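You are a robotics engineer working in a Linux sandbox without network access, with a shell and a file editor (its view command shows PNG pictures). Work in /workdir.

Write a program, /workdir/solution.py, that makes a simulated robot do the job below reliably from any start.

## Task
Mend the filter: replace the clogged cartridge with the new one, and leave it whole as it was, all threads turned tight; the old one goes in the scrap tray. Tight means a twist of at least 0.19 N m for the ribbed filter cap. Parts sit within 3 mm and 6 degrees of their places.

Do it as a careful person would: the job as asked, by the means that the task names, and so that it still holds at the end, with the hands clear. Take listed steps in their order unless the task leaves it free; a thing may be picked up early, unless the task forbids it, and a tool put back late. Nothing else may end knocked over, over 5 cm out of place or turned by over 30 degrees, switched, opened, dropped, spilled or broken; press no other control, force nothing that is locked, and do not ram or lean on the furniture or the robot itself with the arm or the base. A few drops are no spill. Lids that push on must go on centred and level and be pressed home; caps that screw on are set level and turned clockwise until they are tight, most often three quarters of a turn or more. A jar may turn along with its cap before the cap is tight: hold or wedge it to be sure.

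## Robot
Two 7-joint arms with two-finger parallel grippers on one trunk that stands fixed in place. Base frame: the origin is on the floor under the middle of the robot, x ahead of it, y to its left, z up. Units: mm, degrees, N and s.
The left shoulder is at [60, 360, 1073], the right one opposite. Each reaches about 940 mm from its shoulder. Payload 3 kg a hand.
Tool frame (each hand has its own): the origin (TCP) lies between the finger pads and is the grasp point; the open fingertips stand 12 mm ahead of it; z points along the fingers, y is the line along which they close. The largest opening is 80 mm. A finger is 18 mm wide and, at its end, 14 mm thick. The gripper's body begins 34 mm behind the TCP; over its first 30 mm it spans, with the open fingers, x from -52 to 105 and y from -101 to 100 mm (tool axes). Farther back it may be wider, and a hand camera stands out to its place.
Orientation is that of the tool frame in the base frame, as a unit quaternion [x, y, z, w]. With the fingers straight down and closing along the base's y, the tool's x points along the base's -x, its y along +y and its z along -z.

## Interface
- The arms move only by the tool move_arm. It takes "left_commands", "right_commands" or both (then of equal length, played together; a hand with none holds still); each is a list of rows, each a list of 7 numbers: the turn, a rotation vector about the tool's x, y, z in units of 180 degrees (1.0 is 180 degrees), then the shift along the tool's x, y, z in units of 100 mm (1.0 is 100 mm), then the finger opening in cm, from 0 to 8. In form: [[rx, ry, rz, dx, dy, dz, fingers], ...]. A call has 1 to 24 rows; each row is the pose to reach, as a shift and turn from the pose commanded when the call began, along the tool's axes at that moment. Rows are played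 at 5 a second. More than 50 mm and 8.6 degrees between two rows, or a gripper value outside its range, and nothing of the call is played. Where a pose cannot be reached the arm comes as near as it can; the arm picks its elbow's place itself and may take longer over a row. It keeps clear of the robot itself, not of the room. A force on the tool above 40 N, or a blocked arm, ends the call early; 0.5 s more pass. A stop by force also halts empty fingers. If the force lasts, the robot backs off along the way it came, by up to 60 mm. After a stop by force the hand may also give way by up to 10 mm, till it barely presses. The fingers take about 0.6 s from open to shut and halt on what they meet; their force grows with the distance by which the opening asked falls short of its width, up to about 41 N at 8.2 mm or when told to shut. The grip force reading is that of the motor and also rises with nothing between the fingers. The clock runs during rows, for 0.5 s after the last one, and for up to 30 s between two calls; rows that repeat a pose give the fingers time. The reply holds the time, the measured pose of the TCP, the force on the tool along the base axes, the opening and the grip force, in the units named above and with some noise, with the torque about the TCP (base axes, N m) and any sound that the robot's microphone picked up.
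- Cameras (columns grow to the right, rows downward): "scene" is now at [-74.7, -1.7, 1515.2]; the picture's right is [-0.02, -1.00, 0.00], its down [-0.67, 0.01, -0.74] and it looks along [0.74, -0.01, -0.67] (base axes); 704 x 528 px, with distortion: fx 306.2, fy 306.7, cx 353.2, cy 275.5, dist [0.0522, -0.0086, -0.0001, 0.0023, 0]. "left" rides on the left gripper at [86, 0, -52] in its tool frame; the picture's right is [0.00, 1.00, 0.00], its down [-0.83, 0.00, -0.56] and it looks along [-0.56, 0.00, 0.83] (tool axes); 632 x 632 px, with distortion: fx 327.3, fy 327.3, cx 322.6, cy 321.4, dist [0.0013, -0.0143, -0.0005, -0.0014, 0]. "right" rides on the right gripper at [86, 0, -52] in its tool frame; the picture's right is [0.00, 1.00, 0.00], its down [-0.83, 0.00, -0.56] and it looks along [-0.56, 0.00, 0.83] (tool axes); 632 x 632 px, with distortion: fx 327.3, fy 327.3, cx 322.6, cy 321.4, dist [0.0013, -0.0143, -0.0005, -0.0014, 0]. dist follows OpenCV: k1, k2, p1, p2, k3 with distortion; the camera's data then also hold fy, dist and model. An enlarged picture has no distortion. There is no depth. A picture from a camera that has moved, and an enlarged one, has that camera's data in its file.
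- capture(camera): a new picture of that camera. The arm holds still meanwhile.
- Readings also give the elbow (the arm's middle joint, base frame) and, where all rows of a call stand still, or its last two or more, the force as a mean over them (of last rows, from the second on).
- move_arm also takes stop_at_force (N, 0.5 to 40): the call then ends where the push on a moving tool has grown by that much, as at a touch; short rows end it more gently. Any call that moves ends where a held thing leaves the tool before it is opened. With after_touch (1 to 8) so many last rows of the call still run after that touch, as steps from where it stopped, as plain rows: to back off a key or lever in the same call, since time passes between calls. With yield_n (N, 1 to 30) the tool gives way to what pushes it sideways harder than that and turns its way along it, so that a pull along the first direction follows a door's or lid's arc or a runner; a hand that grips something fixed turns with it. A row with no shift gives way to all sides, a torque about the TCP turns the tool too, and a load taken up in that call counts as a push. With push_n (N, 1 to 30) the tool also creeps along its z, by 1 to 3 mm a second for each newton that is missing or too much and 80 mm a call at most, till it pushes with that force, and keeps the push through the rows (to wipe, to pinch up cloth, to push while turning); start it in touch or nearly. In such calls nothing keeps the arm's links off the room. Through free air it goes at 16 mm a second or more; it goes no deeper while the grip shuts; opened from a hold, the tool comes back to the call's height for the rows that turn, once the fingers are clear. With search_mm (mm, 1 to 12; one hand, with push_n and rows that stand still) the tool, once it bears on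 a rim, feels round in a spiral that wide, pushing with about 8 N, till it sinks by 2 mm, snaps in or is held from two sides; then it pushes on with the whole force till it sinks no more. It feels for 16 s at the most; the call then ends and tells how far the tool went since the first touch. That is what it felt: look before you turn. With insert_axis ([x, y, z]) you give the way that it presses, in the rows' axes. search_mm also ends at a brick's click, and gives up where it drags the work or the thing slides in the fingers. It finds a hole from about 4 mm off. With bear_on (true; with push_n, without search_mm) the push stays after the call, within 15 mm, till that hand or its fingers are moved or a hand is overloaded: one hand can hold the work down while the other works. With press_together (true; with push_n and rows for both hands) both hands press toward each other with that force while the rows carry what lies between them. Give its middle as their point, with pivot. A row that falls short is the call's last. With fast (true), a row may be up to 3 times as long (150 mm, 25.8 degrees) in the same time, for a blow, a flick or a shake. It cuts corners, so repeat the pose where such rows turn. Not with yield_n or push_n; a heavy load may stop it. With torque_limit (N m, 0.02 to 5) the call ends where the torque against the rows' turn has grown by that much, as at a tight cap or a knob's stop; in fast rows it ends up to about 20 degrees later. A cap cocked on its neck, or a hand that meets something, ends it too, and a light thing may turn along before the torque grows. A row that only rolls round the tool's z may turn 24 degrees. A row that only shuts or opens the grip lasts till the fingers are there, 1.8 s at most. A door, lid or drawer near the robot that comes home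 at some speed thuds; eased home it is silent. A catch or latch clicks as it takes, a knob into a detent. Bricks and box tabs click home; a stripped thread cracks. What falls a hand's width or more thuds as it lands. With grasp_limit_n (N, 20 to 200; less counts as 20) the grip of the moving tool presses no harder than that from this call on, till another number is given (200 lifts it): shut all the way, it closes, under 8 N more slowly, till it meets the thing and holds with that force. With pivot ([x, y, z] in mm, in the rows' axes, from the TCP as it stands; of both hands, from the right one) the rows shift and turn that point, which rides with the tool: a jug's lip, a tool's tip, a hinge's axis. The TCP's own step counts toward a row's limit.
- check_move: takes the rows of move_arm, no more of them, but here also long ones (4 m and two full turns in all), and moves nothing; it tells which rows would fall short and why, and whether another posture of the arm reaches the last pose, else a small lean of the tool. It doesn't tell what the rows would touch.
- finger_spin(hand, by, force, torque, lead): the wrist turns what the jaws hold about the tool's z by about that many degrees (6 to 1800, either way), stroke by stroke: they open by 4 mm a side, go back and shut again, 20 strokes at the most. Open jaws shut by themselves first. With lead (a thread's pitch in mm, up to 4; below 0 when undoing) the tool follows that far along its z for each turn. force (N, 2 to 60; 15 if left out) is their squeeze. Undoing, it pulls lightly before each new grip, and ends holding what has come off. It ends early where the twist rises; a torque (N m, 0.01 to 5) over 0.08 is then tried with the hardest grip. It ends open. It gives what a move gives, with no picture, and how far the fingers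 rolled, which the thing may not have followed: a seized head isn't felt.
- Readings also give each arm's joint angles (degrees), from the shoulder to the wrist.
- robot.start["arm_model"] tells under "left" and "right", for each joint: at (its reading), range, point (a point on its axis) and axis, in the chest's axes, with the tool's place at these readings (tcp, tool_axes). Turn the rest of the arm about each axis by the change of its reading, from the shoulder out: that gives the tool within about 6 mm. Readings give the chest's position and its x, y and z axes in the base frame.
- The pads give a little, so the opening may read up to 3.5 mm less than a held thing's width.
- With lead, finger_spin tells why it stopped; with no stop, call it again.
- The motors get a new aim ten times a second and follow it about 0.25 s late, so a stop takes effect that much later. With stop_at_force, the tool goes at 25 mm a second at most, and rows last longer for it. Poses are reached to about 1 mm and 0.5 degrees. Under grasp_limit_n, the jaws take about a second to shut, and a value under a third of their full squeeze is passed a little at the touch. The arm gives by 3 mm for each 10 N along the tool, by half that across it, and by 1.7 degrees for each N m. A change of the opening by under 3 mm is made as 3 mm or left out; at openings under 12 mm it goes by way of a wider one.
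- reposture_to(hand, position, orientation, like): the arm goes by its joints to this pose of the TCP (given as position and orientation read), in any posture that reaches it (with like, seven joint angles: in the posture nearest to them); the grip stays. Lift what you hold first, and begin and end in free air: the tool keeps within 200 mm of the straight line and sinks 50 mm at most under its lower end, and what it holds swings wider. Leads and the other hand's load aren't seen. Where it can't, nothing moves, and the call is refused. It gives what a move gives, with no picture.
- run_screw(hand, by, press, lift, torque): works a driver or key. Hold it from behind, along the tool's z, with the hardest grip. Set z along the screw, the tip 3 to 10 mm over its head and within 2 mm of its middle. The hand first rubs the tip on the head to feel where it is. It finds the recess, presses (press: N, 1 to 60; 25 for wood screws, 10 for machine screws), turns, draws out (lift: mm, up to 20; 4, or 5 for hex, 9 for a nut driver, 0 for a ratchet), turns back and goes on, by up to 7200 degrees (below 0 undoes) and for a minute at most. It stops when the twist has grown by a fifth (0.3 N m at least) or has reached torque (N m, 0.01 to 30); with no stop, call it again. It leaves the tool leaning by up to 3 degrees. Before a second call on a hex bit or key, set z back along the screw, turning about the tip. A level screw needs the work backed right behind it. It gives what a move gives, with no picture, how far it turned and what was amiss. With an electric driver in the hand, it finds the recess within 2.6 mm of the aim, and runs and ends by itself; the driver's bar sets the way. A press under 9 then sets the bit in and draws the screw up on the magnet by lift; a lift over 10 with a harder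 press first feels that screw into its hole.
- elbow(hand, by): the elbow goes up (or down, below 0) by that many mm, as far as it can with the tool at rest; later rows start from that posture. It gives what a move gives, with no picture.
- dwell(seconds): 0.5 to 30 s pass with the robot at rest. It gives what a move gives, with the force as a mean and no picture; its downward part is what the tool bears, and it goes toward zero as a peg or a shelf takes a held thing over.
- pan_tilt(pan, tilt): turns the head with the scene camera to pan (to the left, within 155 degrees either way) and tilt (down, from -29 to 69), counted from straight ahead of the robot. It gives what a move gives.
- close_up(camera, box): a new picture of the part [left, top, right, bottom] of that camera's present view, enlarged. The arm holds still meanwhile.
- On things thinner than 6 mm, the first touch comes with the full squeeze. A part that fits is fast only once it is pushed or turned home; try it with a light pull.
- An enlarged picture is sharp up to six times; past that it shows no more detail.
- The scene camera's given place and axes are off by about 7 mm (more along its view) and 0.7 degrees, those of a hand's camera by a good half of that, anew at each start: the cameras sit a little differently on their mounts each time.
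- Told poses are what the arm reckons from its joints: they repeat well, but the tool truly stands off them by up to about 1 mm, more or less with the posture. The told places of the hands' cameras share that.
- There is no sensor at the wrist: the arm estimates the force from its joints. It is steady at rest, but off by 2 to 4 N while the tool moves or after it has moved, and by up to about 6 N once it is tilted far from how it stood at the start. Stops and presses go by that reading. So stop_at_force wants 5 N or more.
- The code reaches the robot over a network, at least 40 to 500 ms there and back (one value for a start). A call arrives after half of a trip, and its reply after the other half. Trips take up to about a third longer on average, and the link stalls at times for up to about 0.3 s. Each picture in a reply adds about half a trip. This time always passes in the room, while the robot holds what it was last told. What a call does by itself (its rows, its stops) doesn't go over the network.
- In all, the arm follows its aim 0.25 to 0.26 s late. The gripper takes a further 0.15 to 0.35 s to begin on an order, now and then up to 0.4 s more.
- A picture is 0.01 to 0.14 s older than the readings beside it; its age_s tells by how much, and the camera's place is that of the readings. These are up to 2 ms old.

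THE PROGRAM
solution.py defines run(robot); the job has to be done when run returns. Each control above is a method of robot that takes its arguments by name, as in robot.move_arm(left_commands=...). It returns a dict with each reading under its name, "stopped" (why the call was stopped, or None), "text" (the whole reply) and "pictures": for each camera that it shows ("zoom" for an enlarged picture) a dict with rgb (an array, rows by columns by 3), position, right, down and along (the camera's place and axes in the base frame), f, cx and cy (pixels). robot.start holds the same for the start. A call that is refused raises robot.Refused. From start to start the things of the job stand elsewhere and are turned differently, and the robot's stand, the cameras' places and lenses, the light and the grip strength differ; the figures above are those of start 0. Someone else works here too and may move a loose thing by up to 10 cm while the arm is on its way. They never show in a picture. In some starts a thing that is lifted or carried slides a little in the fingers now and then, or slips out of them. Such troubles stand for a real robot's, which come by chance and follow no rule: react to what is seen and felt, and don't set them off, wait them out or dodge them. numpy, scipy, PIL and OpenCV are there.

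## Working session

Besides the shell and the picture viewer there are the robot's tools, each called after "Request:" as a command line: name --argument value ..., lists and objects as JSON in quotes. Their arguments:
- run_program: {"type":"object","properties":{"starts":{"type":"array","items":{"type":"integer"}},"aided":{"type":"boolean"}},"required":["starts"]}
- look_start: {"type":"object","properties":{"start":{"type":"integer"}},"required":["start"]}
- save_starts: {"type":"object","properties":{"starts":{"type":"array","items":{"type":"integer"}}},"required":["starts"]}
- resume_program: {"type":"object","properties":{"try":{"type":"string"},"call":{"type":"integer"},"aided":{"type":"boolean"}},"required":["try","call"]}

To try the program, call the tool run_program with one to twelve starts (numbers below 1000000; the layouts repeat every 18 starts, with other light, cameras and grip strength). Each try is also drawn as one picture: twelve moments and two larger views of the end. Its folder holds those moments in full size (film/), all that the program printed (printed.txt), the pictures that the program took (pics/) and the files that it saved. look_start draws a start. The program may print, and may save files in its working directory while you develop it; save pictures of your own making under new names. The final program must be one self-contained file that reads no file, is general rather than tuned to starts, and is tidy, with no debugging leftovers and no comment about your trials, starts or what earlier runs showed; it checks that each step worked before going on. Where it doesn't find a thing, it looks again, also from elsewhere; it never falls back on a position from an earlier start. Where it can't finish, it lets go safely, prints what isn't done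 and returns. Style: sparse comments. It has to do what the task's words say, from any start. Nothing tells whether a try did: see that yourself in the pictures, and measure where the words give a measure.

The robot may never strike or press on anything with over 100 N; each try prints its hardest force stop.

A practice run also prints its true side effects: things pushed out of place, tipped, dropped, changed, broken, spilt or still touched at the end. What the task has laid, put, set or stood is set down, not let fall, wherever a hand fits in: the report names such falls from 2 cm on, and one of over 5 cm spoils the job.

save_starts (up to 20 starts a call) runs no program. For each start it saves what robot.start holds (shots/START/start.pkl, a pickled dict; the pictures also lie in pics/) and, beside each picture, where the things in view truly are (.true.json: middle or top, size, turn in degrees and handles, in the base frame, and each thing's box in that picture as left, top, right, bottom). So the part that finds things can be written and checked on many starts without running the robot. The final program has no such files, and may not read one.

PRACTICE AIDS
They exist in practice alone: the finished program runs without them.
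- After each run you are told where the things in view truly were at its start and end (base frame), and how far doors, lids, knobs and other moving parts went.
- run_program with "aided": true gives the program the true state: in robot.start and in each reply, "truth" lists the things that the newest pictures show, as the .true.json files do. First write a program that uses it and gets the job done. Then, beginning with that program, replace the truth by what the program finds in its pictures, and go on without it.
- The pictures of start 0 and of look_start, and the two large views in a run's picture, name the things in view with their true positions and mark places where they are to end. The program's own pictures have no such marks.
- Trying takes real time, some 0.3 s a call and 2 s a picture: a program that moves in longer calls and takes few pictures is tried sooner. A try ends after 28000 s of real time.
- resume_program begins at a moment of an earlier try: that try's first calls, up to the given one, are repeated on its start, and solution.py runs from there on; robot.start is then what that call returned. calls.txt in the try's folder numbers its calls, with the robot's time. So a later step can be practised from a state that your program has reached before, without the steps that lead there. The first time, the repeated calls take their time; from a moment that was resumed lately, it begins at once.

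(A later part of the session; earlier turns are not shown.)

```bash
cd /workdir/dev; cat f_hands.py
```

```text
# ---------------------------------------------------------------- finding and handling

# Grades of merit.
FAINT, SEEN, CLEAR, SURE = 0.3, 0.42, 0.54, 0.6
# Views of a thing: the hand's extra tilt, its roll and its distance.
TWO_SIDES = ((0, -80, 55), (0, 0, 70))
ALL_ROUND = ((0, 0, 70), (0, 55, 45), (0, -105, 45), (25, -30, 40), (42, 0, 35))
# Sideways shifts to try, in the tool's axes, when a part does not go into its seat.
NUDGES = ((0, 0), (0, 0), (1.3, 0), (-1.3, 0), (0, 1.3), (0, -1.3), (2.6, 0), (-2.6, 0))
Find = namedtuple("Find", "merit part views")
Plan = namedtuple("Plan", "arm grip part axes goal goal_axes")


def grip_on(shape, height, slant, skew=0):
    """The shape in the tool's axes, gripped at that height with the fingers at that slant to its axis."""
    axis = UP @ pointing(0, slant) @ turn(UP * skew)
    return Part(shape, -height * axis, axis)


def grips_on(shape, lean, for_seat):
    """All ways to grip the shape as it rests at that lean, the straightest first."""
    for slant in sorted(range(-170, 181, 10), key=lambda s: abs(s - 2) + 25 * (s < 0)):
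        tips = 12 * math.cos(math.radians(slant)) + 9 * abs(math.sin(math.radians(slant)))
        if for_seat and abs(slant) > 70:
            continue
        if shape is CAP:
            yield grip_on(shape, 50 if abs(slant) <= 90 else 16, slant)
        elif shape is STOPPER:
            yield grip_on(shape, 13.5 + tips if for_seat else 11, slant)
        elif abs(slant) <= 110:
            yield grip_on(shape, 85 + max(tips, 9), slant)
    if shape is STOPPER and not for_seat:
        for tilt, skew in itertools.product((0, 15, -15), range(0, 360, 10)):
            yield grip_on(shape, 11, lean + tilt, skew)


def width_at(grip):
    """The least and the most that the fingers' opening may read in that grip."""
    if grip.shape is not STOPPER:
        return 2 * grip.shape.radius - 4.2, 2 * grip.shape.radius + 2.8
    return (11.5, 18.5) if -grip.foot @ grip.axis > 15 else (18.5, 35.5)


def opening_for(grip):
    return min(width_at(grip)[1] + (12 if grip.shape is STOPPER else 18.5), 80)


def give_of(part, sideways, up):
    lean = 0.01 if BODY in part.shape.members else 2 if part.lean < 15 else 8
    return sideways, sideways, up, lean, lean


class Worker:
    """Finds, takes and sets down parts with either arm."""

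    def __init__(self, robot):
        self.robot = robot
        self.right, self.left = self.arms = Arm(robot, "right"), Arm(robot, "left")
        self.head = Camera("scene")
        self.bench = Bench()
        self.busy = self.right
        self.unplaced = set()

    def reaches(self, arm, position, axes):
        joints = arm.solve(position, axes)
        return joints is not None and self.bench.clearance(arm.forearm(joints)) > 82

    def travel(self, arm, position, axes):
        """Goes to a pose, over whatever stands in the way."""
        lean, roll = arm.way(position, axes)
        hull = np.vstack([PALM, finger_points(arm.width)] + ([arm.held.surface()] if arm.held else []))
        t = np.linspace(0, 1, 22)[:, None]
        turning = arm.aim[1] @ turn(lean * t) @ turn(UP * roll * t)
        far = norm((position - arm.position)[:2]) > 80
        margin = 30 if arm.held else 20 if far else 10
        for height in np.arange(min(position[2], arm.position[2]), 1200, 10):
            start, end = (np.r_[p[:2], max(p[2], height)] for p in (arm.aim[0], position))
            line = start + t * (end - start)
            swept = hull @ turning.transpose(0, 2, 1) + line[:, None]
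            # Long ways also pass over the height of a cartridge, wherever it may stand by now.
            if self.bench.clearance(swept).min() > margin and (
                    not far or swept[..., 2].min() > self.bench.level + 105 + margin):
                break
        if arm.can_follow([*zip(line, turning), (position, axes)]):
            if start[2] > arm.aim[0][2] + 3:
                arm.move(start)
            arm.move(end, axes)
        else:
            # The wrist would wind itself up: change the posture, high above everything.
            start, end = (np.r_[p[:2], max(p[2], self.bench.level + 320)] for p in (start, end))
            (arm.move if arm.can_follow([(start, arm.aim[1])]) else arm.reposture)(start, arm.aim[1])
            arm.reposture(end, axes)
        if end[2] > position[2]:
            arm.move(position, axes)

    def rest(self, arm):
        """Draws the arm back in line with its shoulder, so that the elbow does not swing out."""
        middle, ahead, back = (np.array([x, math.copysign(y, arm.shoulder[1]), 1120])
                               for x, y in ((660, 120), (660, 340), (420, 340)))
        if norm(arm.position - back) > 20:
            self.busy = arm
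            for place in (middle, ahead) if arm.joints[5] < 15 else (ahead,):
                self.travel(arm, place, pointing(0))
                arm.reposture(*arm.aim)
            arm.move(back)

    def use(self, arm):
        self.rest(self.left if arm is self.right else self.right)
        self.busy = arm

    def by_nearness(self, *parts):
        return sorted(self.arms, key=lambda arm: max(norm(part.middle - arm.shoulder) for part in parts))

    def overviews(self):
        """Pictures from the head: as it stands, then turned to other directions."""
        for arm in self.arms:
            self.rest(arm)
        for direction in (None, (20, 45), (-20, 45), (0, 42)):
            if direction:
                self.robot.pan_tilt(pan=direction[0], tilt=direction[1])
            yield View(self.head, self.robot.capture(camera="scene")["pictures"]["scene"])

    def view_of(self, arm, part, tilt=0, roll=0, distance=70):
        """A picture of the part from the arm's camera, if the arm gets near enough."""
        top = part.middle + UP * abs(part.axis[2]) * part.shape.height / 2
        hull = np.vstack([PALM, finger_points(80)])
        for extra, rise in itertools.product((0, 10, 20, 30, 45), (0, 30, 60, 90, 130)):
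            axes = pointing(arm.bearing(top), min(tilt + extra, 50)) @ turn(UP * roll * arm.wrist_sense)
            position = top - axes[:, 2] * distance + UP * rise
            if (position[2] > self.bench.level + 130 and self.bench.clearance(position + hull @ axes.T) > 10
                    and self.reaches(arm, position, axes)):
                self.use(arm)
                self.travel(arm, position, axes)
                return arm.look()

    def study(self, arm, guess, stances=TWO_SIDES):
        """Measures a part near the guess from several sides. Returns None if it is not there."""
        others = self.bench.others(guess)
        for _ in range(3):
            first = self.view_of(arm, guess, *stances[0])
            if first is None:
                return None
            part = fit([first], slide([first], guess, 32, others), others, give_of(guess, 4, 1))
            hits = [(merit(first, part, others, 2) * self.bench.room_for(part), part)]
            if hits[0][0] < SURE or part.lean > 15 or guess.shape in self.unplaced:
                hits += self.bench.spot(first, guess.shape, guess.middle)
            score, part = max(hits, key=lambda hit: hit[0])
            log("first", part, [h[0] for h in hits], first)
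            if score < SEEN:
                return None
            if norm(part.middle - guess.middle) < 40:
                break
            guess = part
        views = [first, *filter(None, (self.view_of(arm, part, *stance) for stance in stances[1:]))]
        if stances is ALL_ROUND:
            parts = [fit(views, part, others, give_of(part, 10, 10), (6, 5, 4, 3, 2, 1, 0.7), arm.camera)]
        else:
            parts = [fit(views, hit, others, give_of(hit, 5, 1 if len(hits) > 1 else 3), (5, 3, 2, 1, 0.7))
                     for s, hit in hits if s > score - 0.2 and norm(hit.middle - part.middle) < 40]
        part = max(parts, key=lambda p: likeness(views, p, others))
        merits = [merit(view, part, others) for view in views]
        log("study", part, merits, *views)
        if np.mean(merits) > SEEN and min(merits) > FAINT:
            return Find(np.mean(merits), part, views)

    def sightings(self, shape):
        """Places where the shape may be: as the head sees the table, then as the hands do."""
        bench, whole = self.bench, next(self.overviews())
        table = whole.project(np.pad(GRID[bench.top > 0], ((0, 0), (0, 1)), constant_values=bench.level))
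        (left, top), (right, bottom) = np.clip([table.min(0) - (10, 40), table.max(0) + 10], 0, whole.size - 1)
        hits, width = [], (right - left) * 0.4
        for x in np.linspace(left, right - width, 3):
            zoom = self.robot.close_up(camera="scene", box=[int(n) for n in (x, top, x + width, bottom)])
            hits += bench.spot(View(self.head, zoom["pictures"]["zoom"]), shape)
        tried = []
        for score, part in sorted(hits, key=lambda hit: -hit[0]):
            log("sighted", part, score)
            if score > SEEN and len(tried) < 3 and all(norm(part.middle - p) > 40 for p in tried):
                tried.append(part.middle)
                yield part
        for y, x in itertools.product((350, 100, -150, -400), (580, 820)):
            mark = resting(CAP, np.array([x, y]), bench.level + 40)
            view = self.view_of(self.by_nearness(mark)[0], mark, 0, 0, 130)
            hits = bench.spot(view, shape) if view else []
            yield from (part for score, part in hits[:1] if score > SEEN + 0.08)

    def find(self, shape):
        """Finds a loose part, beginning where it was last seen."""
        bench = self.bench
        known = [bench.last_seen[shape]] if shape in bench.last_seen else []
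        finds = []
        for guess in itertools.chain([bench.whole(known[0])] if shape in bench.parts else known, self.sightings(shape)):
            finds += filter(None, [self.study(self.by_nearness(guess)[0], guess)])
            if finds and finds[-1].merit > CLEAR:
                break
            if not finds:
                bench.forget(guess)
        if not finds:
            raise Trouble(f"the {shape.name} is nowhere to be seen")
        best = max(finds, key=lambda found: found.merit)
        bench.note(best.part)
        return best

    def still_there(self, view, part, others, within=3, least=SEEN):
        seen = fit([view], part, others, (2, 2, 0.3, 0.5, 0.5), (2, 1, 0.7))
        log("there", seen, [merit(view, seen, others), *(seen.foot - part.foot)], view)
        if merit(view, seen, others) < least or norm(seen.middle - part.middle) > within:
            raise Trouble(f"the {part.shape.name} has moved")
        return seen

    def stances(self, grip, part):
        """The hand's outline, and the tool axes with which it holds the part there from above, clear of the table."""
        hull = np.vstack([PALM, finger_points(opening_for(grip))]) - grip.foot
        options = turn(np.arange(-180, 180, 15)[:, None] * part.axis) @ frame(part.axis) @ frame(grip.axis).T
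        lowest = part.foot[2] + (options[:, 2] @ hull.T).min(1)
        return hull, options[(options[:, 2, 2] < -0.2) & (lowest > self.bench.level)]

    def fitting_axes(self, arm, grip, part, margin):
        """Tool axes with which the arm can hold the part at that place, and well above it."""
        bench = self.bench
        ignore, above = set(part.shape.members) | set(grip.shape.members), 140
        if bench.in_filter(part):
            ignore, above = ignore | set(bench.whole(bench.parts[BODY]).shape.members), 100
        hull, options = self.stances(grip, part)
        easy = pointing(arm.bearing(part.middle), 10)
        for axes in options[np.argsort(-np.einsum("nij,ij->n", options, easy))]:
            if bench.clearance(part.foot + hull @ axes.T, ignore) > margin and all(
                    self.reaches(arm, part.foot - axes @ grip.foot + UP * up, axes) for up in (0, above)):
                return axes

    def plan(self, part, goals, for_seat):
        """An arm and a grip that take the part from where it is to one of the goals, which all lean alike."""
        shape = next(iter(part.shape.members))
        parts = [part, part.flipped()] if shape in (NEW, OLD) and part.lean > 45 else [part]
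        grips = [grip for grip in grips_on(shape, part.lean, for_seat) if goals and len(self.stances(grip, goals[0])[1])]
        for margin, grip, arm, part in itertools.product((12, 3), grips, self.by_nearness(part, *goals[:1]), parts):
            axes = self.fitting_axes(arm, grip, part, margin)
            for goal in goals if axes is not None else ():
                goal_axes = self.fitting_axes(arm, grip, goal, margin)
                if goal_axes is not None:
                    return Plan(arm, grip, part, axes, goal, goal_axes)

    def parking(self, shape, lean, near, room):
        """The shape at that lean on free places of the table, the roomy ones first."""
        bench, places = self.bench, []
        for least, place in itertools.product((room, 50), bench.free_places(near)[:250]):
            if len(places) < 12 and all(norm(place - other) > 55 for other in places) and bench.distance(
                    resting(CAP, place, bench.level + 10).surface(), shape.members) > least:
                places.append(place)
        headings = np.random.permutation(8) * 45 if lean % 180 else [0]
        return [resting(shape, place, bench.level, lean, heading) for place in places for heading in headings]

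    def reach_for(self, arm, grip, part, axes):
        """Brings the open fingers round the part."""
        position, axes = pose_for(grip, part, axes)
        self.use(arm)
        arm.opening = opening_for(grip)
        self.travel(arm, position + 45 * unit(UP - axes[2, 1] * axes[:, 1]), axes)
        self.still_there(arm.look(), part, self.bench.others(part))
        if arm.move(position, axes, step=5, stop_at_force=9) and norm(arm.position - position) > 5:
            raise Trouble(f"something is in the way of the {part.shape.name}")

    def close_on(self, arm, grip, limit=200):
        arm.jaws(0, grasp_limit_n=limit)
        log("closed", None, arm.width)
        least, most = width_at(grip)
        if not least < arm.width < most:
            raise Trouble(f"the fingers missed the {grip.shape.name}")

    def lift(self, arm, grip, part, height):
        self.bench.forget(part)
        self.unplaced |= set(part.shape.members)
        start = arm.aim[0]
        for spare in (2, 1, 0):
            arm.hold(part)
            arm.held_width = arm.width
            if all(arm.move(start + UP * 12, step=2, stop_at_force=10) for _ in range(2)):
                self.release(arm)
                raise Trouble(f"the {part.shape.name} is stuck")
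            if arm.width > arm.held_width - 0.35 or not spare:
                break
            # The opening shrinks when a part slides toward the fingertips: grip it afresh.
            log("SLID", None, [arm.held_width, arm.width])
            arm.move(start, step=2, stop_at_force=6)
            arm.jaws(opening_for(grip))
            arm.move(start)
            self.close_on(arm, grip)
        arm.move(start + UP * height)

    def pick(self, plan):
        self.reach_for(plan.arm, plan.grip, plan.part, plan.axes)
        self.close_on(plan.arm, plan.grip)
        clear = self.bench.level + (160 if plan.part.shape.height > 100 else 185) - plan.part.foot[2]
        self.lift(plan.arm, plan.grip, plan.part, clear if self.bench.in_filter(plan.part) else 30)

    def review(self, arm):
        """Looks how the held part sits in the fingers now."""
        view = arm.look()
        score, load = follow([view], arm.load, self.bench.others(arm.held), 16, arm.axes.T[::2])
        log("held", load, [score, *(load.foot - arm.load.foot)], view)
        if score < FAINT:
            raise Trouble(f"the {load.shape.name} sits badly in the fingers")
        arm.hold(load)
        return view

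    def lower(self, arm, goal):
        """Lowers the load till it touches. Returns by how much it then stands above the goal."""
        above = (arm.load.foot - goal.foot)[2]
        if above < 12 or not arm.rise(6 - above, 5, stop_at_force=7):
            arm.rise((goal.foot - arm.load.foot)[2] - 8, 1.5, stop_at_force=6)
        log("lowered", arm.load, (arm.load.foot - goal.foot))
        return (arm.load.foot - goal.foot)[2]

    def release(self, arm):
        part = self.bench.note(arm.load)
        self.unplaced -= set(part.shape.members)
        arm.jaws(arm.width + 22)
        arm.rise(50)
        return part

    def seat(self, arm, goal, axes, base, height):
        """Puts the load into its seat on the base, lining the two up from that height."""
        self.travel(arm, *pose_for(arm.held, goal.shifted(UP * (height + 25)), axes))
        self.review(arm)
        for nudge in NUDGES:
            arm.move(*pose_for(arm.held, goal.shifted(UP * height), axes), step=12)
            for _ in range(3):
                seen = self.still_there(self.review(arm), base, self.bench.others(base) + [arm.load], least=FAINT)
                aim = goal.shifted((seen.top - base.top + unit(axes.T[:2] * [1, 1, 0]).T @ nudge) * [1, 1, 0])
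                position, axes = pose_for(arm.held, aim.shifted(UP * height), axes)
                off = norm(position - arm.position)
                arm.move(position, axes)
                if off < 2.5:
                    break
            if abs(self.lower(arm, goal)) < 4:
                return self.release(arm)
            arm.rise(height - (arm.load.foot - goal.foot)[2])
        raise Trouble(f"the {goal.shape.name} does not go into its seat")

    def bare(self, view, goal, load):
        """Whether the view shows nothing but table or tray at the goal, as far as it shows the goal."""
        a = np.arange(0, 6.2, 0.3)
        ring = np.column_stack([np.cos(a), np.sin(a), 0 * a])
        floor = np.r_[goal.middle[:2], self.bench.level] + np.vstack([ring * r for r in (12, 28, 44)])
        rays = floor[:, None] + np.linspace(0, 1, 80)[:, None] * (view.eye - floor)[:, None]
        pixels = view.project(floor)
        seen = view.shows(pixels) & ~(load.contains(rays) | view.in_hand(rays)).any(1)
        colour = RED if self.bench.in_tray(goal.middle) else GREEN
        share = (sample(view.classes[..., colour].copy(), pixels)[seen] > 0.3).sum()
        log("bare", None, [share, seen.sum()])
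        return share >= 0.75 * seen.sum() or seen.sum() < 15

    def set_down(self, arm, goal, axes):
        """Sets the load down on the table or in the tray."""
        self.travel(arm, *pose_for(arm.held, goal.shifted(UP * 125), axes))
        if not self.bare(self.review(arm), goal, arm.load):
            raise Trouble(f"the place for the {goal.shape.name} is not free")
        for _ in range(3):
            arm.move(*pose_for(arm.held, goal.shifted(UP * 25), axes))
            self.review(arm)
            arm.move(*pose_for(arm.held, goal.shifted(UP * 20), axes))
            if abs(self.lower(arm, goal)) < 6:
                return self.release(arm)
        raise Trouble(f"the {goal.shape.name} does not come down where it should")

    def park(self, arm, near):
        """Sets the load down on a free place."""
        shape = arm.held.shape
        for margin, lean in itertools.product((20, 4), shape.leans[:2]):
            for goal in self.parking(shape, lean, near, 60):
                axes = self.fitting_axes(arm, arm.held, goal, margin)
                if axes is not None:
                    return self.set_down(arm, goal, axes)
        raise Trouble(f"there is no room for the {shape.name}")

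    def stopover(self, part):
        """A plan that puts the part where there is room, and closer to upright if it can."""
        for lean in (37, 60, 120, 140, 180) if part.shape is STOPPER else part.shape.leans:
            plan = self.plan(part, self.parking(part.shape, lean, np.array([520, part.middle[1] / 2]), 100), False)
            if plan:
                return plan

    def carry_out(self, plan):
        self.pick(plan)
        self.set_down(plan.arm, plan.goal, plan.goal_axes)

    def ways_out(self, part):
        """Shifts that give the part more room or bring it nearer: the best first, the oblique ones last."""
        bench, across = self.bench, frame(part.axis)[:, 1]

        def room(shift):
            return bench.distance(part.surface() + shift, part.shape.members)

        def ease(shift):
            stretch = min(norm((part.middle + shift - arm.shoulder)[:2]) for arm in self.arms) - 760
            return min(room(shift), 120) - max(stretch, 0) - 0.1 * norm(shift)

        for first in (0, 45):
            ways = [turn(UP * a) @ across * length for a in range(first, 360, 90) for length in (50, 130)]
            for way in sorted(ways, key=ease, reverse=True):
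                if (ease(way) > ease(0 * UP) + 10
                        and bench.from_edge(part.middle + way) > min(bench.from_edge(part.middle) - 20, 90)
                        and min(room(way * k / 6) for k in range(1, 7)) > min(room(0 * UP), 0) - 8):
                    yield way

    def pushing_poses(self, arm, part, way):
        """(start, end, axes) with which the shut fingertips push the part along that way."""
        bench, fingers, top = self.bench, finger_points(0), part.surface()[:, 2].max()
        # With no room behind the part, the fingertips wedge it forward as they come down.
        for (gap, margin), tilt, yaw, roll, depth in itertools.product(
                ((10, 5), (-6, -4)), (0, 15, 25, 35, 50), (0, -35, 35), range(0, 360, 30), (0.8, 0.55, 0.3)):
            axes = pointing(arm.bearing(part.middle) + yaw, tilt) @ turn(UP * roll)
            height = top - depth * (top - bench.level) - (fingers @ axes[2]).min()
            line = np.r_[(part.middle - 12 * axes[:, 2])[:2], height] - np.arange(110, 0, -2)[:, None] * unit(way)
            touches = line[part.contains(line[:, None] + fingers @ axes.T).any(1)]
            if len(touches) and from_part(touches[0] + PALM @ axes.T, part).min() > 2:
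                start, end = touches[0] - gap * unit(way), touches[0] + way
                path = np.vstack([start + UP * 40, np.linspace(start, end, 6)])[:, None]
                if (bench.clearance(path + fingers @ axes.T, part.shape.members).min() > margin
                        and bench.clearance(path + PALM @ axes.T, part.shape.members).min() > 6
                        and all(self.reaches(arm, position, axes) for position in (start, start + UP * 60, end))):
                    yield start, end, axes

    def push_clear(self, part):
        """Pushes a part that no grip fits toward a better place. Returns whether it could."""
        for way, arm in itertools.product(self.ways_out(part), self.by_nearness(part)):
            for start, end, axes in self.pushing_poses(arm, part, way):
                log("push", part, [*way, *axes[:, 2]])
                self.use(arm)
                arm.opening = 1.0
                self.travel(arm, start + UP * 60, axes)
                self.still_there(arm.look(), part, self.bench.others(part), least=FAINT)
                self.unplaced |= set(part.shape.members)
                arm.move(start, step=3, stop_at_force=7)
                arm.move(end + UP * (arm.aim[0] - start)[2], step=4, stop_at_force=10)
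                self.bench.note(part.shifted(way + (arm.aim[0] - end) * [1, 1, 0]))
                arm.move(arm.aim[0] - 6 * unit(way) + UP * 70, step=10)
                arm.jaws(80)
                return True
        return False

    def fetch(self, part, goals):
        """Takes the part so that it can be put at one of the goals; first turns it or makes room, if need be."""
        bench, shape = self.bench, next(iter(part.shape.members))
        for _ in range(5):
            plan = self.plan(part, goals, goals[0].lean < 45) or self.plan(part, goals[1:], False)
            if plan:
                self.pick(plan)
                return plan
            neighbours = (self.find(other.shape).part for other in bench.others(part)
                          if not bench.in_filter(other) and norm((other.middle - part.middle)[:2]) < 150)
            plan = next(filter(None, map(self.stopover, itertools.chain([part], neighbours))), None)
            if plan:
                self.carry_out(plan)
            elif not self.push_clear(part):
                break
            part = self.find(shape).part
        raise Trouble(f"the {part.shape.name} cannot be gripped where it is")

    def let_go(self):
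        """After a trouble: frees the busy hand and raises it."""
        arm, bench = self.busy, self.bench
        if arm.held:
            try:
                arm.rise(max(bench.level + 190 - arm.load.surface()[:, 2].min(), 1))
                self.park(arm, arm.position)
                return
            except Trouble as trouble:
                print(f"Trouble: {trouble}.")
        if arm.held:
            arm.rise(bench.level + 10 - arm.position[2], 4, stop_at_force=7)
        bench.missing = self.unplaced - set(bench.parts)
        for shape in bench.missing:
            bench.last_seen[shape] = resting(shape, arm.position, bench.level)
        arm.jaws(max(arm.opening, arm.width + 15 * (arm.opening == 0), 30))
        arm.rise(min(max(bench.level + 220 - arm.position[2], 5), 150))
```

```bash
cd /workdir/dev; cat g_job.py; cat z_dev.py; cat x_modes.py; cat x_push.py
```

```text
# ---------------------------------------------------------------- the job

STROKE = 150.0
LEAD = PITCH * STROKE / 360
# The arm's torque reading wanders by some 0.15 N m, so the cap is turned well past the 0.19 N m asked.
FIRM_TWIST = 0.45
TRIES = 7


class Job(Worker):
    def __init__(self, robot):
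        super().__init__(robot)
        self.surveyed = self.tight = self.checked = False

    @property
    def body(self):
        return self.bench.parts[BODY]

    def inside(self, shape):
        return shape in self.bench.parts and shape in self.bench.whole(self.body).shape.members

    def gap(self, shape):
        """How high a part stands above its seat."""
        return (self.bench.parts[shape].foot - self.body.foot)[2] - SEATS[shape]

    def home(self, shape, play=0.0):
        return (self.inside(shape) and shape not in self.unplaced and self.bench.parts[shape].lean < 5
                and self.gap(shape) < 3.5 + play)

    def scrapped(self):
        old = self.bench.parts.get(OLD)
        return bool(old and OLD not in self.unplaced and self.bench.in_tray(old.middle, 15)
                    and old.surface()[:, 2].min() < self.bench.level + 15)

    def survey(self):
        """Finds the things, and learns on the filter how the cameras sit."""
        bench = self.bench
        for view in self.overviews():
            bench.chart(view)
            bench.find_card(view)
            hits = bench.spot(view, CLOSED)
            if hits and hits[0][0] > SEEN:
                break
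        else:
            raise Trouble("the filter is nowhere to be seen")
        closed = bench.note(hits[0][1])
        for arm in self.arms:
            found = self.study(arm, closed, ALL_ROUND)
            if not found:
                raise Trouble("the filter is not where it seemed to be")
            closed = bench.note(found.part)
        bench.level = closed.foot[2]
        bench.note(closed._replace(shape=CLOSED.under(OLD, SEATS[OLD]).under(STOPPER, SEATS[STOPPER])))
        view = next(self.overviews())
        for _, seen in bench.spot(view, CLOSED, closed.middle)[:1]:
            turned = swing(unit(seen.middle - view.eye), unit(closed.middle - view.eye))
            self.head.error[3:] += turned @ view.told_axes * (norm(turned) < 3)
        log("cameras", None, [*self.left.camera.error, *self.right.camera.error, *self.head.error[3:]])
        bench.chart(view)
        bench.find_card(view)
        bench.find_tray(view)
        for score, new in bench.spot(view, NEW, leans=(0,))[:1]:
            log("new", new, score, view)
            if score > SEEN:
                bench.note(new)
        self.surveyed = True

    def seated(self, views, guess, play, least=SEEN):
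        """Notes the part if the views show it up to that far from the guess."""
        directions = np.eye(3) if guess.shape is STOPPER else UP[None]
        score, part = follow(views, guess, self.bench.others(guess), play, directions)
        log("seated", part, [score, *(part.foot - guess.foot)], *views)
        if score >= least:
            return self.bench.note(part)

    def cocked_cap(self, views):
        """Notes the cap if it hangs askew on the filter."""
        others = self.bench.others(Part(CAP, None, None))
        guesses = (Part(CAP, self.body.point(height), turn(UP * heading) @ turn([0, lean, 0]) @ UP)
                   for height, lean, heading in itertools.product((135, 155), (15, 35), range(0, 360, 30)))
        caps = (fit(views, guess, others, (8, 8, 8, 12, 12), (9, 6, 4, 2, 1)) for guess in guesses)
        cap = max(caps, key=lambda cap: mean_merit(views, cap, others))
        log("cocked", cap, mean_merit(views, cap, others), *views)
        if mean_merit(views, cap, others) > SURE:
            return self.bench.note(cap)

    def inspect(self, arm):
        """Measures the filter, and sees what it holds."""
        bench = self.bench
        whole = bench.whole(self.body)
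        loosely_capped = whole._replace(shape=BODY.under(CAP, SEATS[CAP] + THREAD))
        for guess in itertools.chain((whole, self.body, loosely_capped), self.sightings(whole.shape)):
            found = self.study(arm, guess)
            if found:
                break
        else:
            raise Trouble("the filter is nowhere to be seen")
        whole, views = bench.note(found.part._replace(shape=whole.shape)), found.views
        cartridges = [shape for shape in (OLD, NEW) if shape in whole.shape.members] or (OLD, NEW)
        for shape in (CAP, STOPPER, *cartridges):
            if shape in whole.shape.members or shape not in bench.parts:
                bench.parts.pop(shape, None)
                guess = self.body.carrying(shape, SEATS[shape] + THREAD * 0.7 * (shape is CAP))
                # Under the stopper a cartridge hardly shows, but there has to be one.
                covered = shape in cartridges and self.inside(STOPPER)
                seen = self.seated(views, guess, *((0, 0) if covered else (12,)))
                if shape is CAP and CAP in self.unplaced:
                    seen = seen or self.cocked_cap(views)
                if seen and shape is not STOPPER:
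                    break

    def locate(self, shape):
        """A part with what stands on it, whether in the filter or loose."""
        bench = self.bench
        if self.inside(shape):
            return bench.whole(bench.parts[shape])
        if shape is STOPPER and OLD in bench.parts and not self.inside(OLD):
            if STOPPER not in bench.parts or STOPPER in bench.whole(bench.parts[OLD]).shape.members:
                _, old, views = self.find(OLD)
                bench.parts.pop(STOPPER, None)
                for end in (old, old.flipped()) if old.lean > 45 else (old,):
                    if self.seated(views, end.carrying(STOPPER, SEATS[STOPPER] - SEATS[OLD]), 10 * (old.lean < 45)):
                        return bench.parts[STOPPER]
        return self.find(shape).part

    def find_dropped_parts(self):
        for shape in SEATS:
            if shape in self.bench.missing:
                self.locate(shape)

    def straddle_cap(self):
        """Brings a hand straight down round the cap. Returns the arm and the grip."""
        cap, grip = self.bench.parts[CAP]._replace(axis=UP), grip_on(CAP, 48, 0)
        for arm in self.arms:
            axes = pointing(arm.bearing(cap.foot))
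            if arm.solve(cap.top + UP * 60, axes) is not None:
                self.reach_for(arm, grip, cap, axes)
                return arm, grip
        raise Trouble("the cap is out of reach")

    def regrip(self, arm, grip, stroke, limit=200):
        """Opens, turns the wrist back for that stroke and grips the cap again."""
        if arm.opening == 0:
            arm.jaws(opening_for(grip))
        arm.roll((arm.model["range"][6].mean() - arm.joints[6]) * arm.wrist_sense - stroke / 2, rate=22)
        self.close_on(arm, grip, limit)

    def stroke(self, arm, degrees, rate, **options):
        """Turns the cap, following its thread."""
        before = arm.aim[0]
        stopped = arm.roll(degrees, PITCH * degrees / 360, rate, **options)
        if not stopped:
            gap = np.clip(self.gap(CAP) + (arm.aim[0] - before)[2], 0, THREAD)
            self.bench.note(self.bench.parts[CAP].shifted(UP * (gap - self.gap(CAP))))
        return stopped

    def pulls_free(self, arm):
        """Tries the cap with a light pull."""
        before = arm.position[2]
        arm.rise(4, 2)
        log("pull", None, arm.position[2] - before)
        if arm.position[2] - before > 2.6:
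            return True
        arm.rise(-4 - LEAD / 2)
        return False

    def take_cap_off(self):
        self.tight = False
        plan = self.bench.parts[CAP].lean > 10 and self.stopover(self.bench.parts[CAP])
        if plan:
            return self.carry_out(plan)
        loose = CAP in self.unplaced or self.gap(CAP) > THREAD - 2.5
        thread = -1 if loose else THREAD + 0.5 - max(self.gap(CAP), 0)
        arm, grip = self.straddle_cap()
        self.regrip(arm, grip, -STROKE)
        for count in range(14):
            if thread < 0 and self.pulls_free(arm):
                break
            if count:
                self.regrip(arm, grip, -STROKE)
            self.stroke(arm, -STROKE, 18, torque_limit=FIRM_TWIST if thread < PITCH else 3)
            thread -= LEAD
        else:
            raise Trouble("the cap does not come off")
        self.lift(arm, grip, self.bench.parts[CAP].shifted(UP * 4), 80)
        self.park(arm, self.body.foot + [0, math.copysign(120, arm.shoulder[1]), 0])

    def find_tray(self):
        if not any(self.bench.find_tray(view) for view in self.overviews()):
            raise Trouble("the tray is nowhere to be seen")

    def scrap_old(self):
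        old, tray = self.locate(OLD), self.bench.tray
        heading = math.degrees(math.atan2(tray.axes[1, 0], tray.axes[0, 0]))
        goals = [resting(old.shape, tray.origin, self.bench.level + TRAY_FLOOR, lean, heading + turned)
                 for lean, turned in ((0, 0), (90, 0), (90, 180))]
        plan = self.fetch(old, goals[1:] if old.lean > 45 else goals[:1])
        old = self.set_down(plan.arm, plan.goal, plan.goal_axes)
        try:
            self.still_there(plan.arm.look(), old, self.bench.others(old), 6)
        except Trouble:
            self.find(OLD)

    def insert_new(self):
        goal = self.body.carrying(NEW, SEATS[NEW])
        plan = self.fetch(self.locate(NEW), [goal])
        self.seat(plan.arm, goal, plan.goal_axes, self.body, 94)

    def insert_stopper(self):
        new = self.bench.parts[NEW]
        goal = new.carrying(STOPPER, SEATS[STOPPER] - SEATS[NEW])
        plan = self.fetch(self.locate(STOPPER), [goal])
        self.seat(plan.arm, goal, plan.goal_axes, new, 16)

    def put_cap_on(self):
        goal = self.body.carrying(CAP, SEATS[CAP] + THREAD)
        plan = self.fetch(self.locate(CAP), [goal])
        self.seat(plan.arm, goal, plan.goal_axes, self.bench.whole(self.body), 64)

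    def tighten(self):
        arm, grip = self.straddle_cap()
        free = []
        for count in range(12):
            self.regrip(arm, grip, STROKE, 25)
            if count == 0:
                arm.rise(-1)
            for _ in range(1 if self.gap(CAP) > LEAD + 1 else 3):
                far = self.gap(CAP) > LEAD + 1
                free.append(arm.twist)
                stopped = self.stroke(arm, STROKE if far else STROKE / 3, 15 if far else 3, torque_limit=FIRM_TWIST)
                log("stroke", None, [self.gap(CAP), arm.joints[6], free[-1], arm.twist, bool(stopped)])
                for _ in range(12 if stopped else 0):
                    arm.roll(2)
                    twist = arm.twist - np.median(free)
                    log("twist", None, twist)
                    if twist > FIRM_TWIST:
                        arm.jaws(opening_for(grip))
                        arm.rise(50)
                        self.tight = True
                        return
                if far or stopped:
                    break
        self.unplaced.add(CAP)
        raise Trouble("the cap does not get tight")

    def check(self):
        self.find_tray()
        self.find(OLD)
        self.checked = True

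    def undone(self):
        """The steps still to do, in their order, with the arm that looks at the filter before each."""
        if not self.surveyed:
            return [(self.survey, None)]
        filled = self.home(NEW) and self.home(STOPPER)
        cocked = CAP in self.unplaced or (self.tight and not self.home(CAP))
        return [(step, arm) for step, arm, needed in (
            (self.find_dropped_parts, self.right, self.bench.missing),
            (self.take_cap_off, self.right, self.inside(CAP) and (cocked or not filled)),
            (self.scrap_old, self.left, not self.scrapped()),
            (self.insert_new, self.right, not self.home(NEW)),
            (self.insert_stopper, self.left, not self.home(STOPPER)),
            (self.put_cap_on, self.right, not self.home(CAP, THREAD + 1)),
            (self.tighten, self.right, not self.tight),
            (self.check, self.right, not self.checked)) if needed]

    def advance(self):
        step, arm = self.undone()[0]
        if step == self.scrap_old:
            self.find_tray()
        if arm:
            self.inspect(arm)
        if step == self.undone()[0][0]:
            log(step.__name__.upper(), None)
            step()

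    def attempt(self, action, *arguments):
        try:
            action(*arguments)
            return True
        except (Trouble, self.robot.Refused) as trouble:
            print(f"Trouble: {trouble}.")
            return False

    def work(self):
        tries = Counter()
        while self.undone() and tries[self.undone()[0]] < TRIES:
            tries[self.undone()[0]] += 1
            if not self.attempt(self.advance):
                any(self.attempt(self.let_go) for _ in range(3))
        for arm in self.arms:
            self.attempt(self.rest, arm)


def run(robot):
    job = Job(robot)
    job.work()
    undone = [step.__name__.replace("_", " ") for step, _ in job.undone()]
    print(f"Not done: {', '.join(undone)}." if undone else "The filter is mended.")


# ---- development wrapper
import pickle, time, traceback
np.set_printoptions(precision=2, suppress=True, linewidth=200)
TRUE_NAMES = {NEW: 'cartridge', OLD: 'clogged cartridge', CAP: 'ribbed filter cap', STOPPER: 'cartridge stopper', BODY: 'washer filter body'}
DEV = dict(truth={}, n=0, clock=0, calls=[], views=[], hook=None)
class Spy:
    def __init__(s, robot):
        s._r = robot; s.start = robot.start; s.Refused = robot.Refused; s._see('start', {}, robot.start); DEV['n'] = 0
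    def _see(s, name, kw, r):
        DEV['n'] += 1; DEV['clock'] = r.get('clock', DEV['clock'])
        for t in r.get('truth', []):
            if 'centre' in t: DEV['truth'][t['name']] = (DEV['n'], t)
        c = dict(r)
        if 'pictures' in c: c['pictures'] = {k: {a: b for a, b in p.items() if a != 'rgb'} for k, p in c['pictures'].items()}
        DEV['calls'].append((name, kw, c))
        if r.get('stopped'): print('      stop:', r['stopped'][:200])
        ex = {k: v for k, v in r.items() if not k.startswith(('left_', 'right_', 'chest', 'head', 'text', 'truth', 'pictures', 'clock', 'stopped', 'arm_model', 'taken', 'left joints', 'right joints'))}
        ex = {k: v for k, v in ex.items() if not k.startswith(('stops so far', 'hardest press')) and 'times; it has' not in k and 'every row' not in k}
        if ex: print('extra', ex) if 'heard' not in ex else OUT.append('      heard %s %s' % (DEV['n'], ex))
    def __getattr__(s, name):
        def call(**kw):
            r = getattr(s._r, name)(**kw); s._see(name, kw, r); return r
        return call
_View_init = View.__init__
def _init(self, camera, picture, jaws=None):
    _View_init(self, camera, picture, jaws); self.n = DEV['n']
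View.__init__ = _init
def log(tag, part, values=None, *views):
    s = '%3d %4.0fs %-7s' % (DEV['n'], DEV['clock'], tag)
    if part is not None:
        kind = next(iter(part.shape.members)); m = part.point(kind.height / 2)
        s += ' %s%s %s %.0f*' % (kind.name[:7], '+' * (len(part.shape.members) - 1), m.round(0), part.lean)
        n, t = DEV['truth'].get(TRUE_NAMES[kind], (0, None))
        if t:
            s += ' err %s %s*%s' % ((m - t['centre']).round(1), t['tilt'], '' if n == DEV['n'] else ' (@%d)' % n)
        for v in views:
            DEV['views'].append((tag, v.n, v.camera.name, v.camera.error.copy(), v.jaws, [(k.name, h) for k, h in part.shape.members.items()], part.foot, part.axis))
    OUT.append(s + ' ' + ('' if values is None else str(np.array(values, float).round(2))))
OUT = []
_print = print
def print(*a):
    s = ' '.join(map(str, a)); OUT.append(s)
    if not s.startswith(('      stop: stopped in row', '==')) or 'as much as was asked' not in s and 'torque grew' not in s and not s.startswith('=='):
        _print('[%d %.0fs]' % (DEV['n'], DEV['clock']), s[:260] if 'Traceback' not in s else s[-900:])
_run = run
def run(robot):
    t = time.process_time()
    try:
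        _run(Spy(robot))
    except Exception:
        print(traceback.format_exc())
    import resource; print('cpu %.0f' % (time.process_time() - t), 'clock', DEV['clock'], 'MB', resource.getrusage(0).ru_maxrss // 1024)
    open('log.txt', 'w').write('\n'.join(OUT) + '\n')
    pickle.dump(dict(calls=DEV['calls'], views=DEV['views']), open('rec.pkl', 'wb'))
MODES=['far','far','near']


import os, random
random.seed(os.urandom(8))
def _run(robot):
    job = Job(robot); job.survey(); b = job.bench
    arm = job.right
    mode = random.choice(MODES)
    body = job.body.foot
    if mode == 'far':
        goals = [resting(NEW, np.array([x, body[1] - dy]), b.level, 90, h) for x in (700, 650) for dy in (190, 230) for h in (90, 270)]
    else:
        a = random.uniform(180, 270); d = turn(UP * a) @ [1, 0, 0]
        goals = [resting(NEW, body + d * r, b.level, 90, a + h) for r in (190, 220) for h in (90, 270)]
    for _ in range(4):
        if job.attempt(lambda: job.carry_out(job.plan(job.find(NEW).part, goals, False))): break
        job.let_go()
    else: return
    part = job.find(NEW).part
    d = frame(part.axis)[:, 1]
    if mode == 'far':
        d = d * np.sign(d[0]); L = next((L for L in range(0, 400, 2) if b.from_card(part.surface() + d * L).min() < -3 or norm((part.middle + d * L - arm.shoulder)[:2]) > 900), 0)
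    else:
        d = d * np.sign(d @ (body - part.middle)); L = next((L for L in range(0, 400, 2) if b.distance(part.surface() + d * L, {NEW}) < -2), 0)
    start, end, axes = next(job.pushing_poses(arm, part, d * L))
    arm.opening = 1.0; job.travel(arm, start + UP * 60, axes); arm.move(start); print(arm.move(end, step=5, stop_at_force=10)); arm.move(arm.aim[0] - 8 * d + UP * 70); arm.jaws(80)
    b.note(part.shifted(d * L)); job.unplaced.add(NEW)
    part = job.find(NEW).part
    print('SETUP', mode, part.middle.round(), part.axis.round(2), 'card', b.from_card(part.surface()).min().round(), 'body', norm((part.middle - body)[:2]).round())
    goal = resting(NEW, np.array([540., -330]), b.level)
    def again():
        plan = job.fetch(job.find(NEW).part, [goal]); job.set_down(plan.arm, plan.goal, plan.goal_axes)
    for _ in range(3):
        if job.attempt(again): print('RECOVERED'); break
        job.let_go()
    print('\n'.join(l for l in OUT if ' push ' in l))
```

```bash
cd /workdir; ls runs | tail -40; cat dev/elb.py; cat dev/calls.py; cat runs/029_start8/printed.txt | cut -c1-400; cat runs/029_start1/printed.txt | cut -c1-400
```

```text
021_start211
022_start106
022_start108
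022_start112
022_start115
022_start206
022_start208
023_start300
023_start301
023_start302
023_start303
023_start304
023_start305
023_start306
023_start307
023_start308
023_start309
023_start310
023_start311
024_start2
025_start2
026_start2
027_start20
027_start21
028_start1
028_start100
028_start102
028_start104
028_start110
028_start20
028_start21
028_start3
029_start1
029_start11
029_start21
029_start3
029_start5
029_start7
029_start8
029_start9
import pickle,sys,glob,numpy as np
np.set_printoptions(precision=0,suppress=True,linewidth=200)
for d in sys.argv[1:]:
    try: R=pickle.load(open(d+'/rec.pkl','rb'))
    except Exception: continue
    C=R['calls']
    el=np.array([c[2]['left_elbow'] for c in C if 'left_elbow' in c[2]]); er=np.array([c[2]['right_elbow'] for c in C if 'right_elbow' in c[2]])
    print(d,'left elbow max y',el[el[:,1].argmax()],'right min y',er[er[:,1].argmin()], 'min x', el[:,0].min(), er[:,0].min())
    for i,(n,kw,r) in enumerate(C):
        if any('leant' in k for k in r) and r.get('stopped'):
            print('    ',i,n,'elbow',np.array(r['left_elbow']),'tcp',np.array(r['left_position']),'q',np.array(r['left_joint angles']))
import pickle,sys,numpy as np
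from scipy.spatial.transform import Rotation as R
np.set_printoptions(precision=1,suppress=True,linewidth=220)
C=pickle.load(open(sys.argv[1]+'/rec.pkl','rb'))['calls']
a,b=(int(sys.argv[2]),int(sys.argv[3])) if len(sys.argv)>3 else (0,9999)
for i,(n,kw,r) in enumerate(C):
    if not a<=i<=b: continue
    side='left' if 'left_commands' in kw or kw.get('hand')=='left' else 'right'
    if n in('capture','close_up','start','check_move'): print(i,n,kw if n!='check_move' else r['text'][:60]); continue
    M=R.from_quat(r[side+'_orientation']).as_matrix(); rows=kw.get(side+'_commands',[[0]*7])
    print(i,n[:5],side[0],len(rows),(np.array(rows[-1])*[180,180,180,100,100,100,10]),{k[:6]:v for k,v in kw.items() if 'comm' not in k} or '','->',np.array(r[side+'_position']),'yaw %.1f tilt %.0f'%(np.degrees(np.arctan2(-M[0,1],M[1,1])),np.degrees(np.arccos(min(1,-M[2,2])))),'w',r[side+'_grip_width'],'F',r[side+'_wrist_force'],'Tz',r[side+'_ft_torque'][2],np.int32(r[side+'_joint angles']) if len(sys.argv)!=5 else '',(r['stopped'] or '')[:30])
[89 182s] True
[102 203s] SETUP near [ 603. -152.  758.] [ 0.99 -0.12  0.  ] card 193.0 body 149.0
[120 252s] extra {'right hand out of reach, approached as far as the arm can': 'row 15 (row 15: joint 5, 7 at its end (1 is at the shoulder); short by 3.0 mm and 3.0 degrees)'}
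[120 252s] Trouble: the right arm fell short.
[122 254s] extra {'right hand would fall short': 'row 5, 6, 7, 8, 9, 10, 11, 12, 13, 14, 15, 16, 17, 18, 19, 20, 21, 22, 23 (row 5: joint 5, 7 at its end (1 is at the shoulder); short by 4.0 mm and 2.0 degrees; another posture of the arm reaches the last pose)'}
[124 257s] ^^^^^^
  File "solution.py", line 857, in travel
    arm.reposture(end, axes)
    ~~~~~~~~~~~~~^^^^^^^^^^^
  File "solution.py", line 530, in reposture
    self.read(self.robot.reposture_to(hand=self.side, position=position.tolist(), like=joints.tolist(),
              ~~~~~~~~~~~~~~~~~~~~~~~^^^^^^^^^^^^^^^^^^^^^^^^^^^^^^^^^^^^^^^^^^^^^^^^^^^^^^^^^^^^^^^^^^
                                      orientation=Rotation.from_matrix(axes).as_quat().tolist()))
                                      ^^^^^^^^^^^^^^^^^^^^^^^^^^^^^^^^^^^^^^^^^^^^^^^^^^^^^^^^^^
  File "solution.py", line 1566, in call
    r = getattr(s._r, name)(**kw); s._see(name, kw, r); return r
           ~~~~~~~~~~~~^^
Refused: it found no way there; nothing moved

[124 257s] cpu 11 clock 257.2 MB 402
[72 127s]       stop: stopped in row 7 (right hand): the arm was blocked (forearm on something outside); the commanded pose is now the measured one
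[72 127s] extra {'the right forearm leant on something, up to 45 N': ''}
[72 127s] Trouble: the right arm was stopped.
[73 130s] extra {'the right forearm leant on something, up to 10 N': ''}
[106 194s]       stop: stopped in row 7 (right hand): the arm was blocked (forearm on something outside); the commanded pose is now the measured one
[106 194s] extra {'the right forearm leant on something, up to 17 N': ''}
[106 194s] Trouble: the right arm was stopped.
[140 260s]       stop: stopped in row 7 (right hand): the arm was blocked; the commanded pose is now the measured one
[140 260s] extra {'the right forearm leant on something, up to 15 N': ''}
[140 260s] Trouble: the right arm was stopped.
[141 263s] extra {'the right forearm leant on something, up to 7 N': ''}
[174 326s]       stop: stopped in row 6 (right hand): the arm was blocked (forearm on something outside); the commanded pose is now the measured one
[174 326s] extra {'the right forearm leant on something, up to 12 N': ''}
[174 326s] Trouble: the right arm was stopped.
[175 329s] extra {'the right forearm leant on something, up to 7 N': ''}
[188 353s] cpu 13 clock 352.6 MB 402
```

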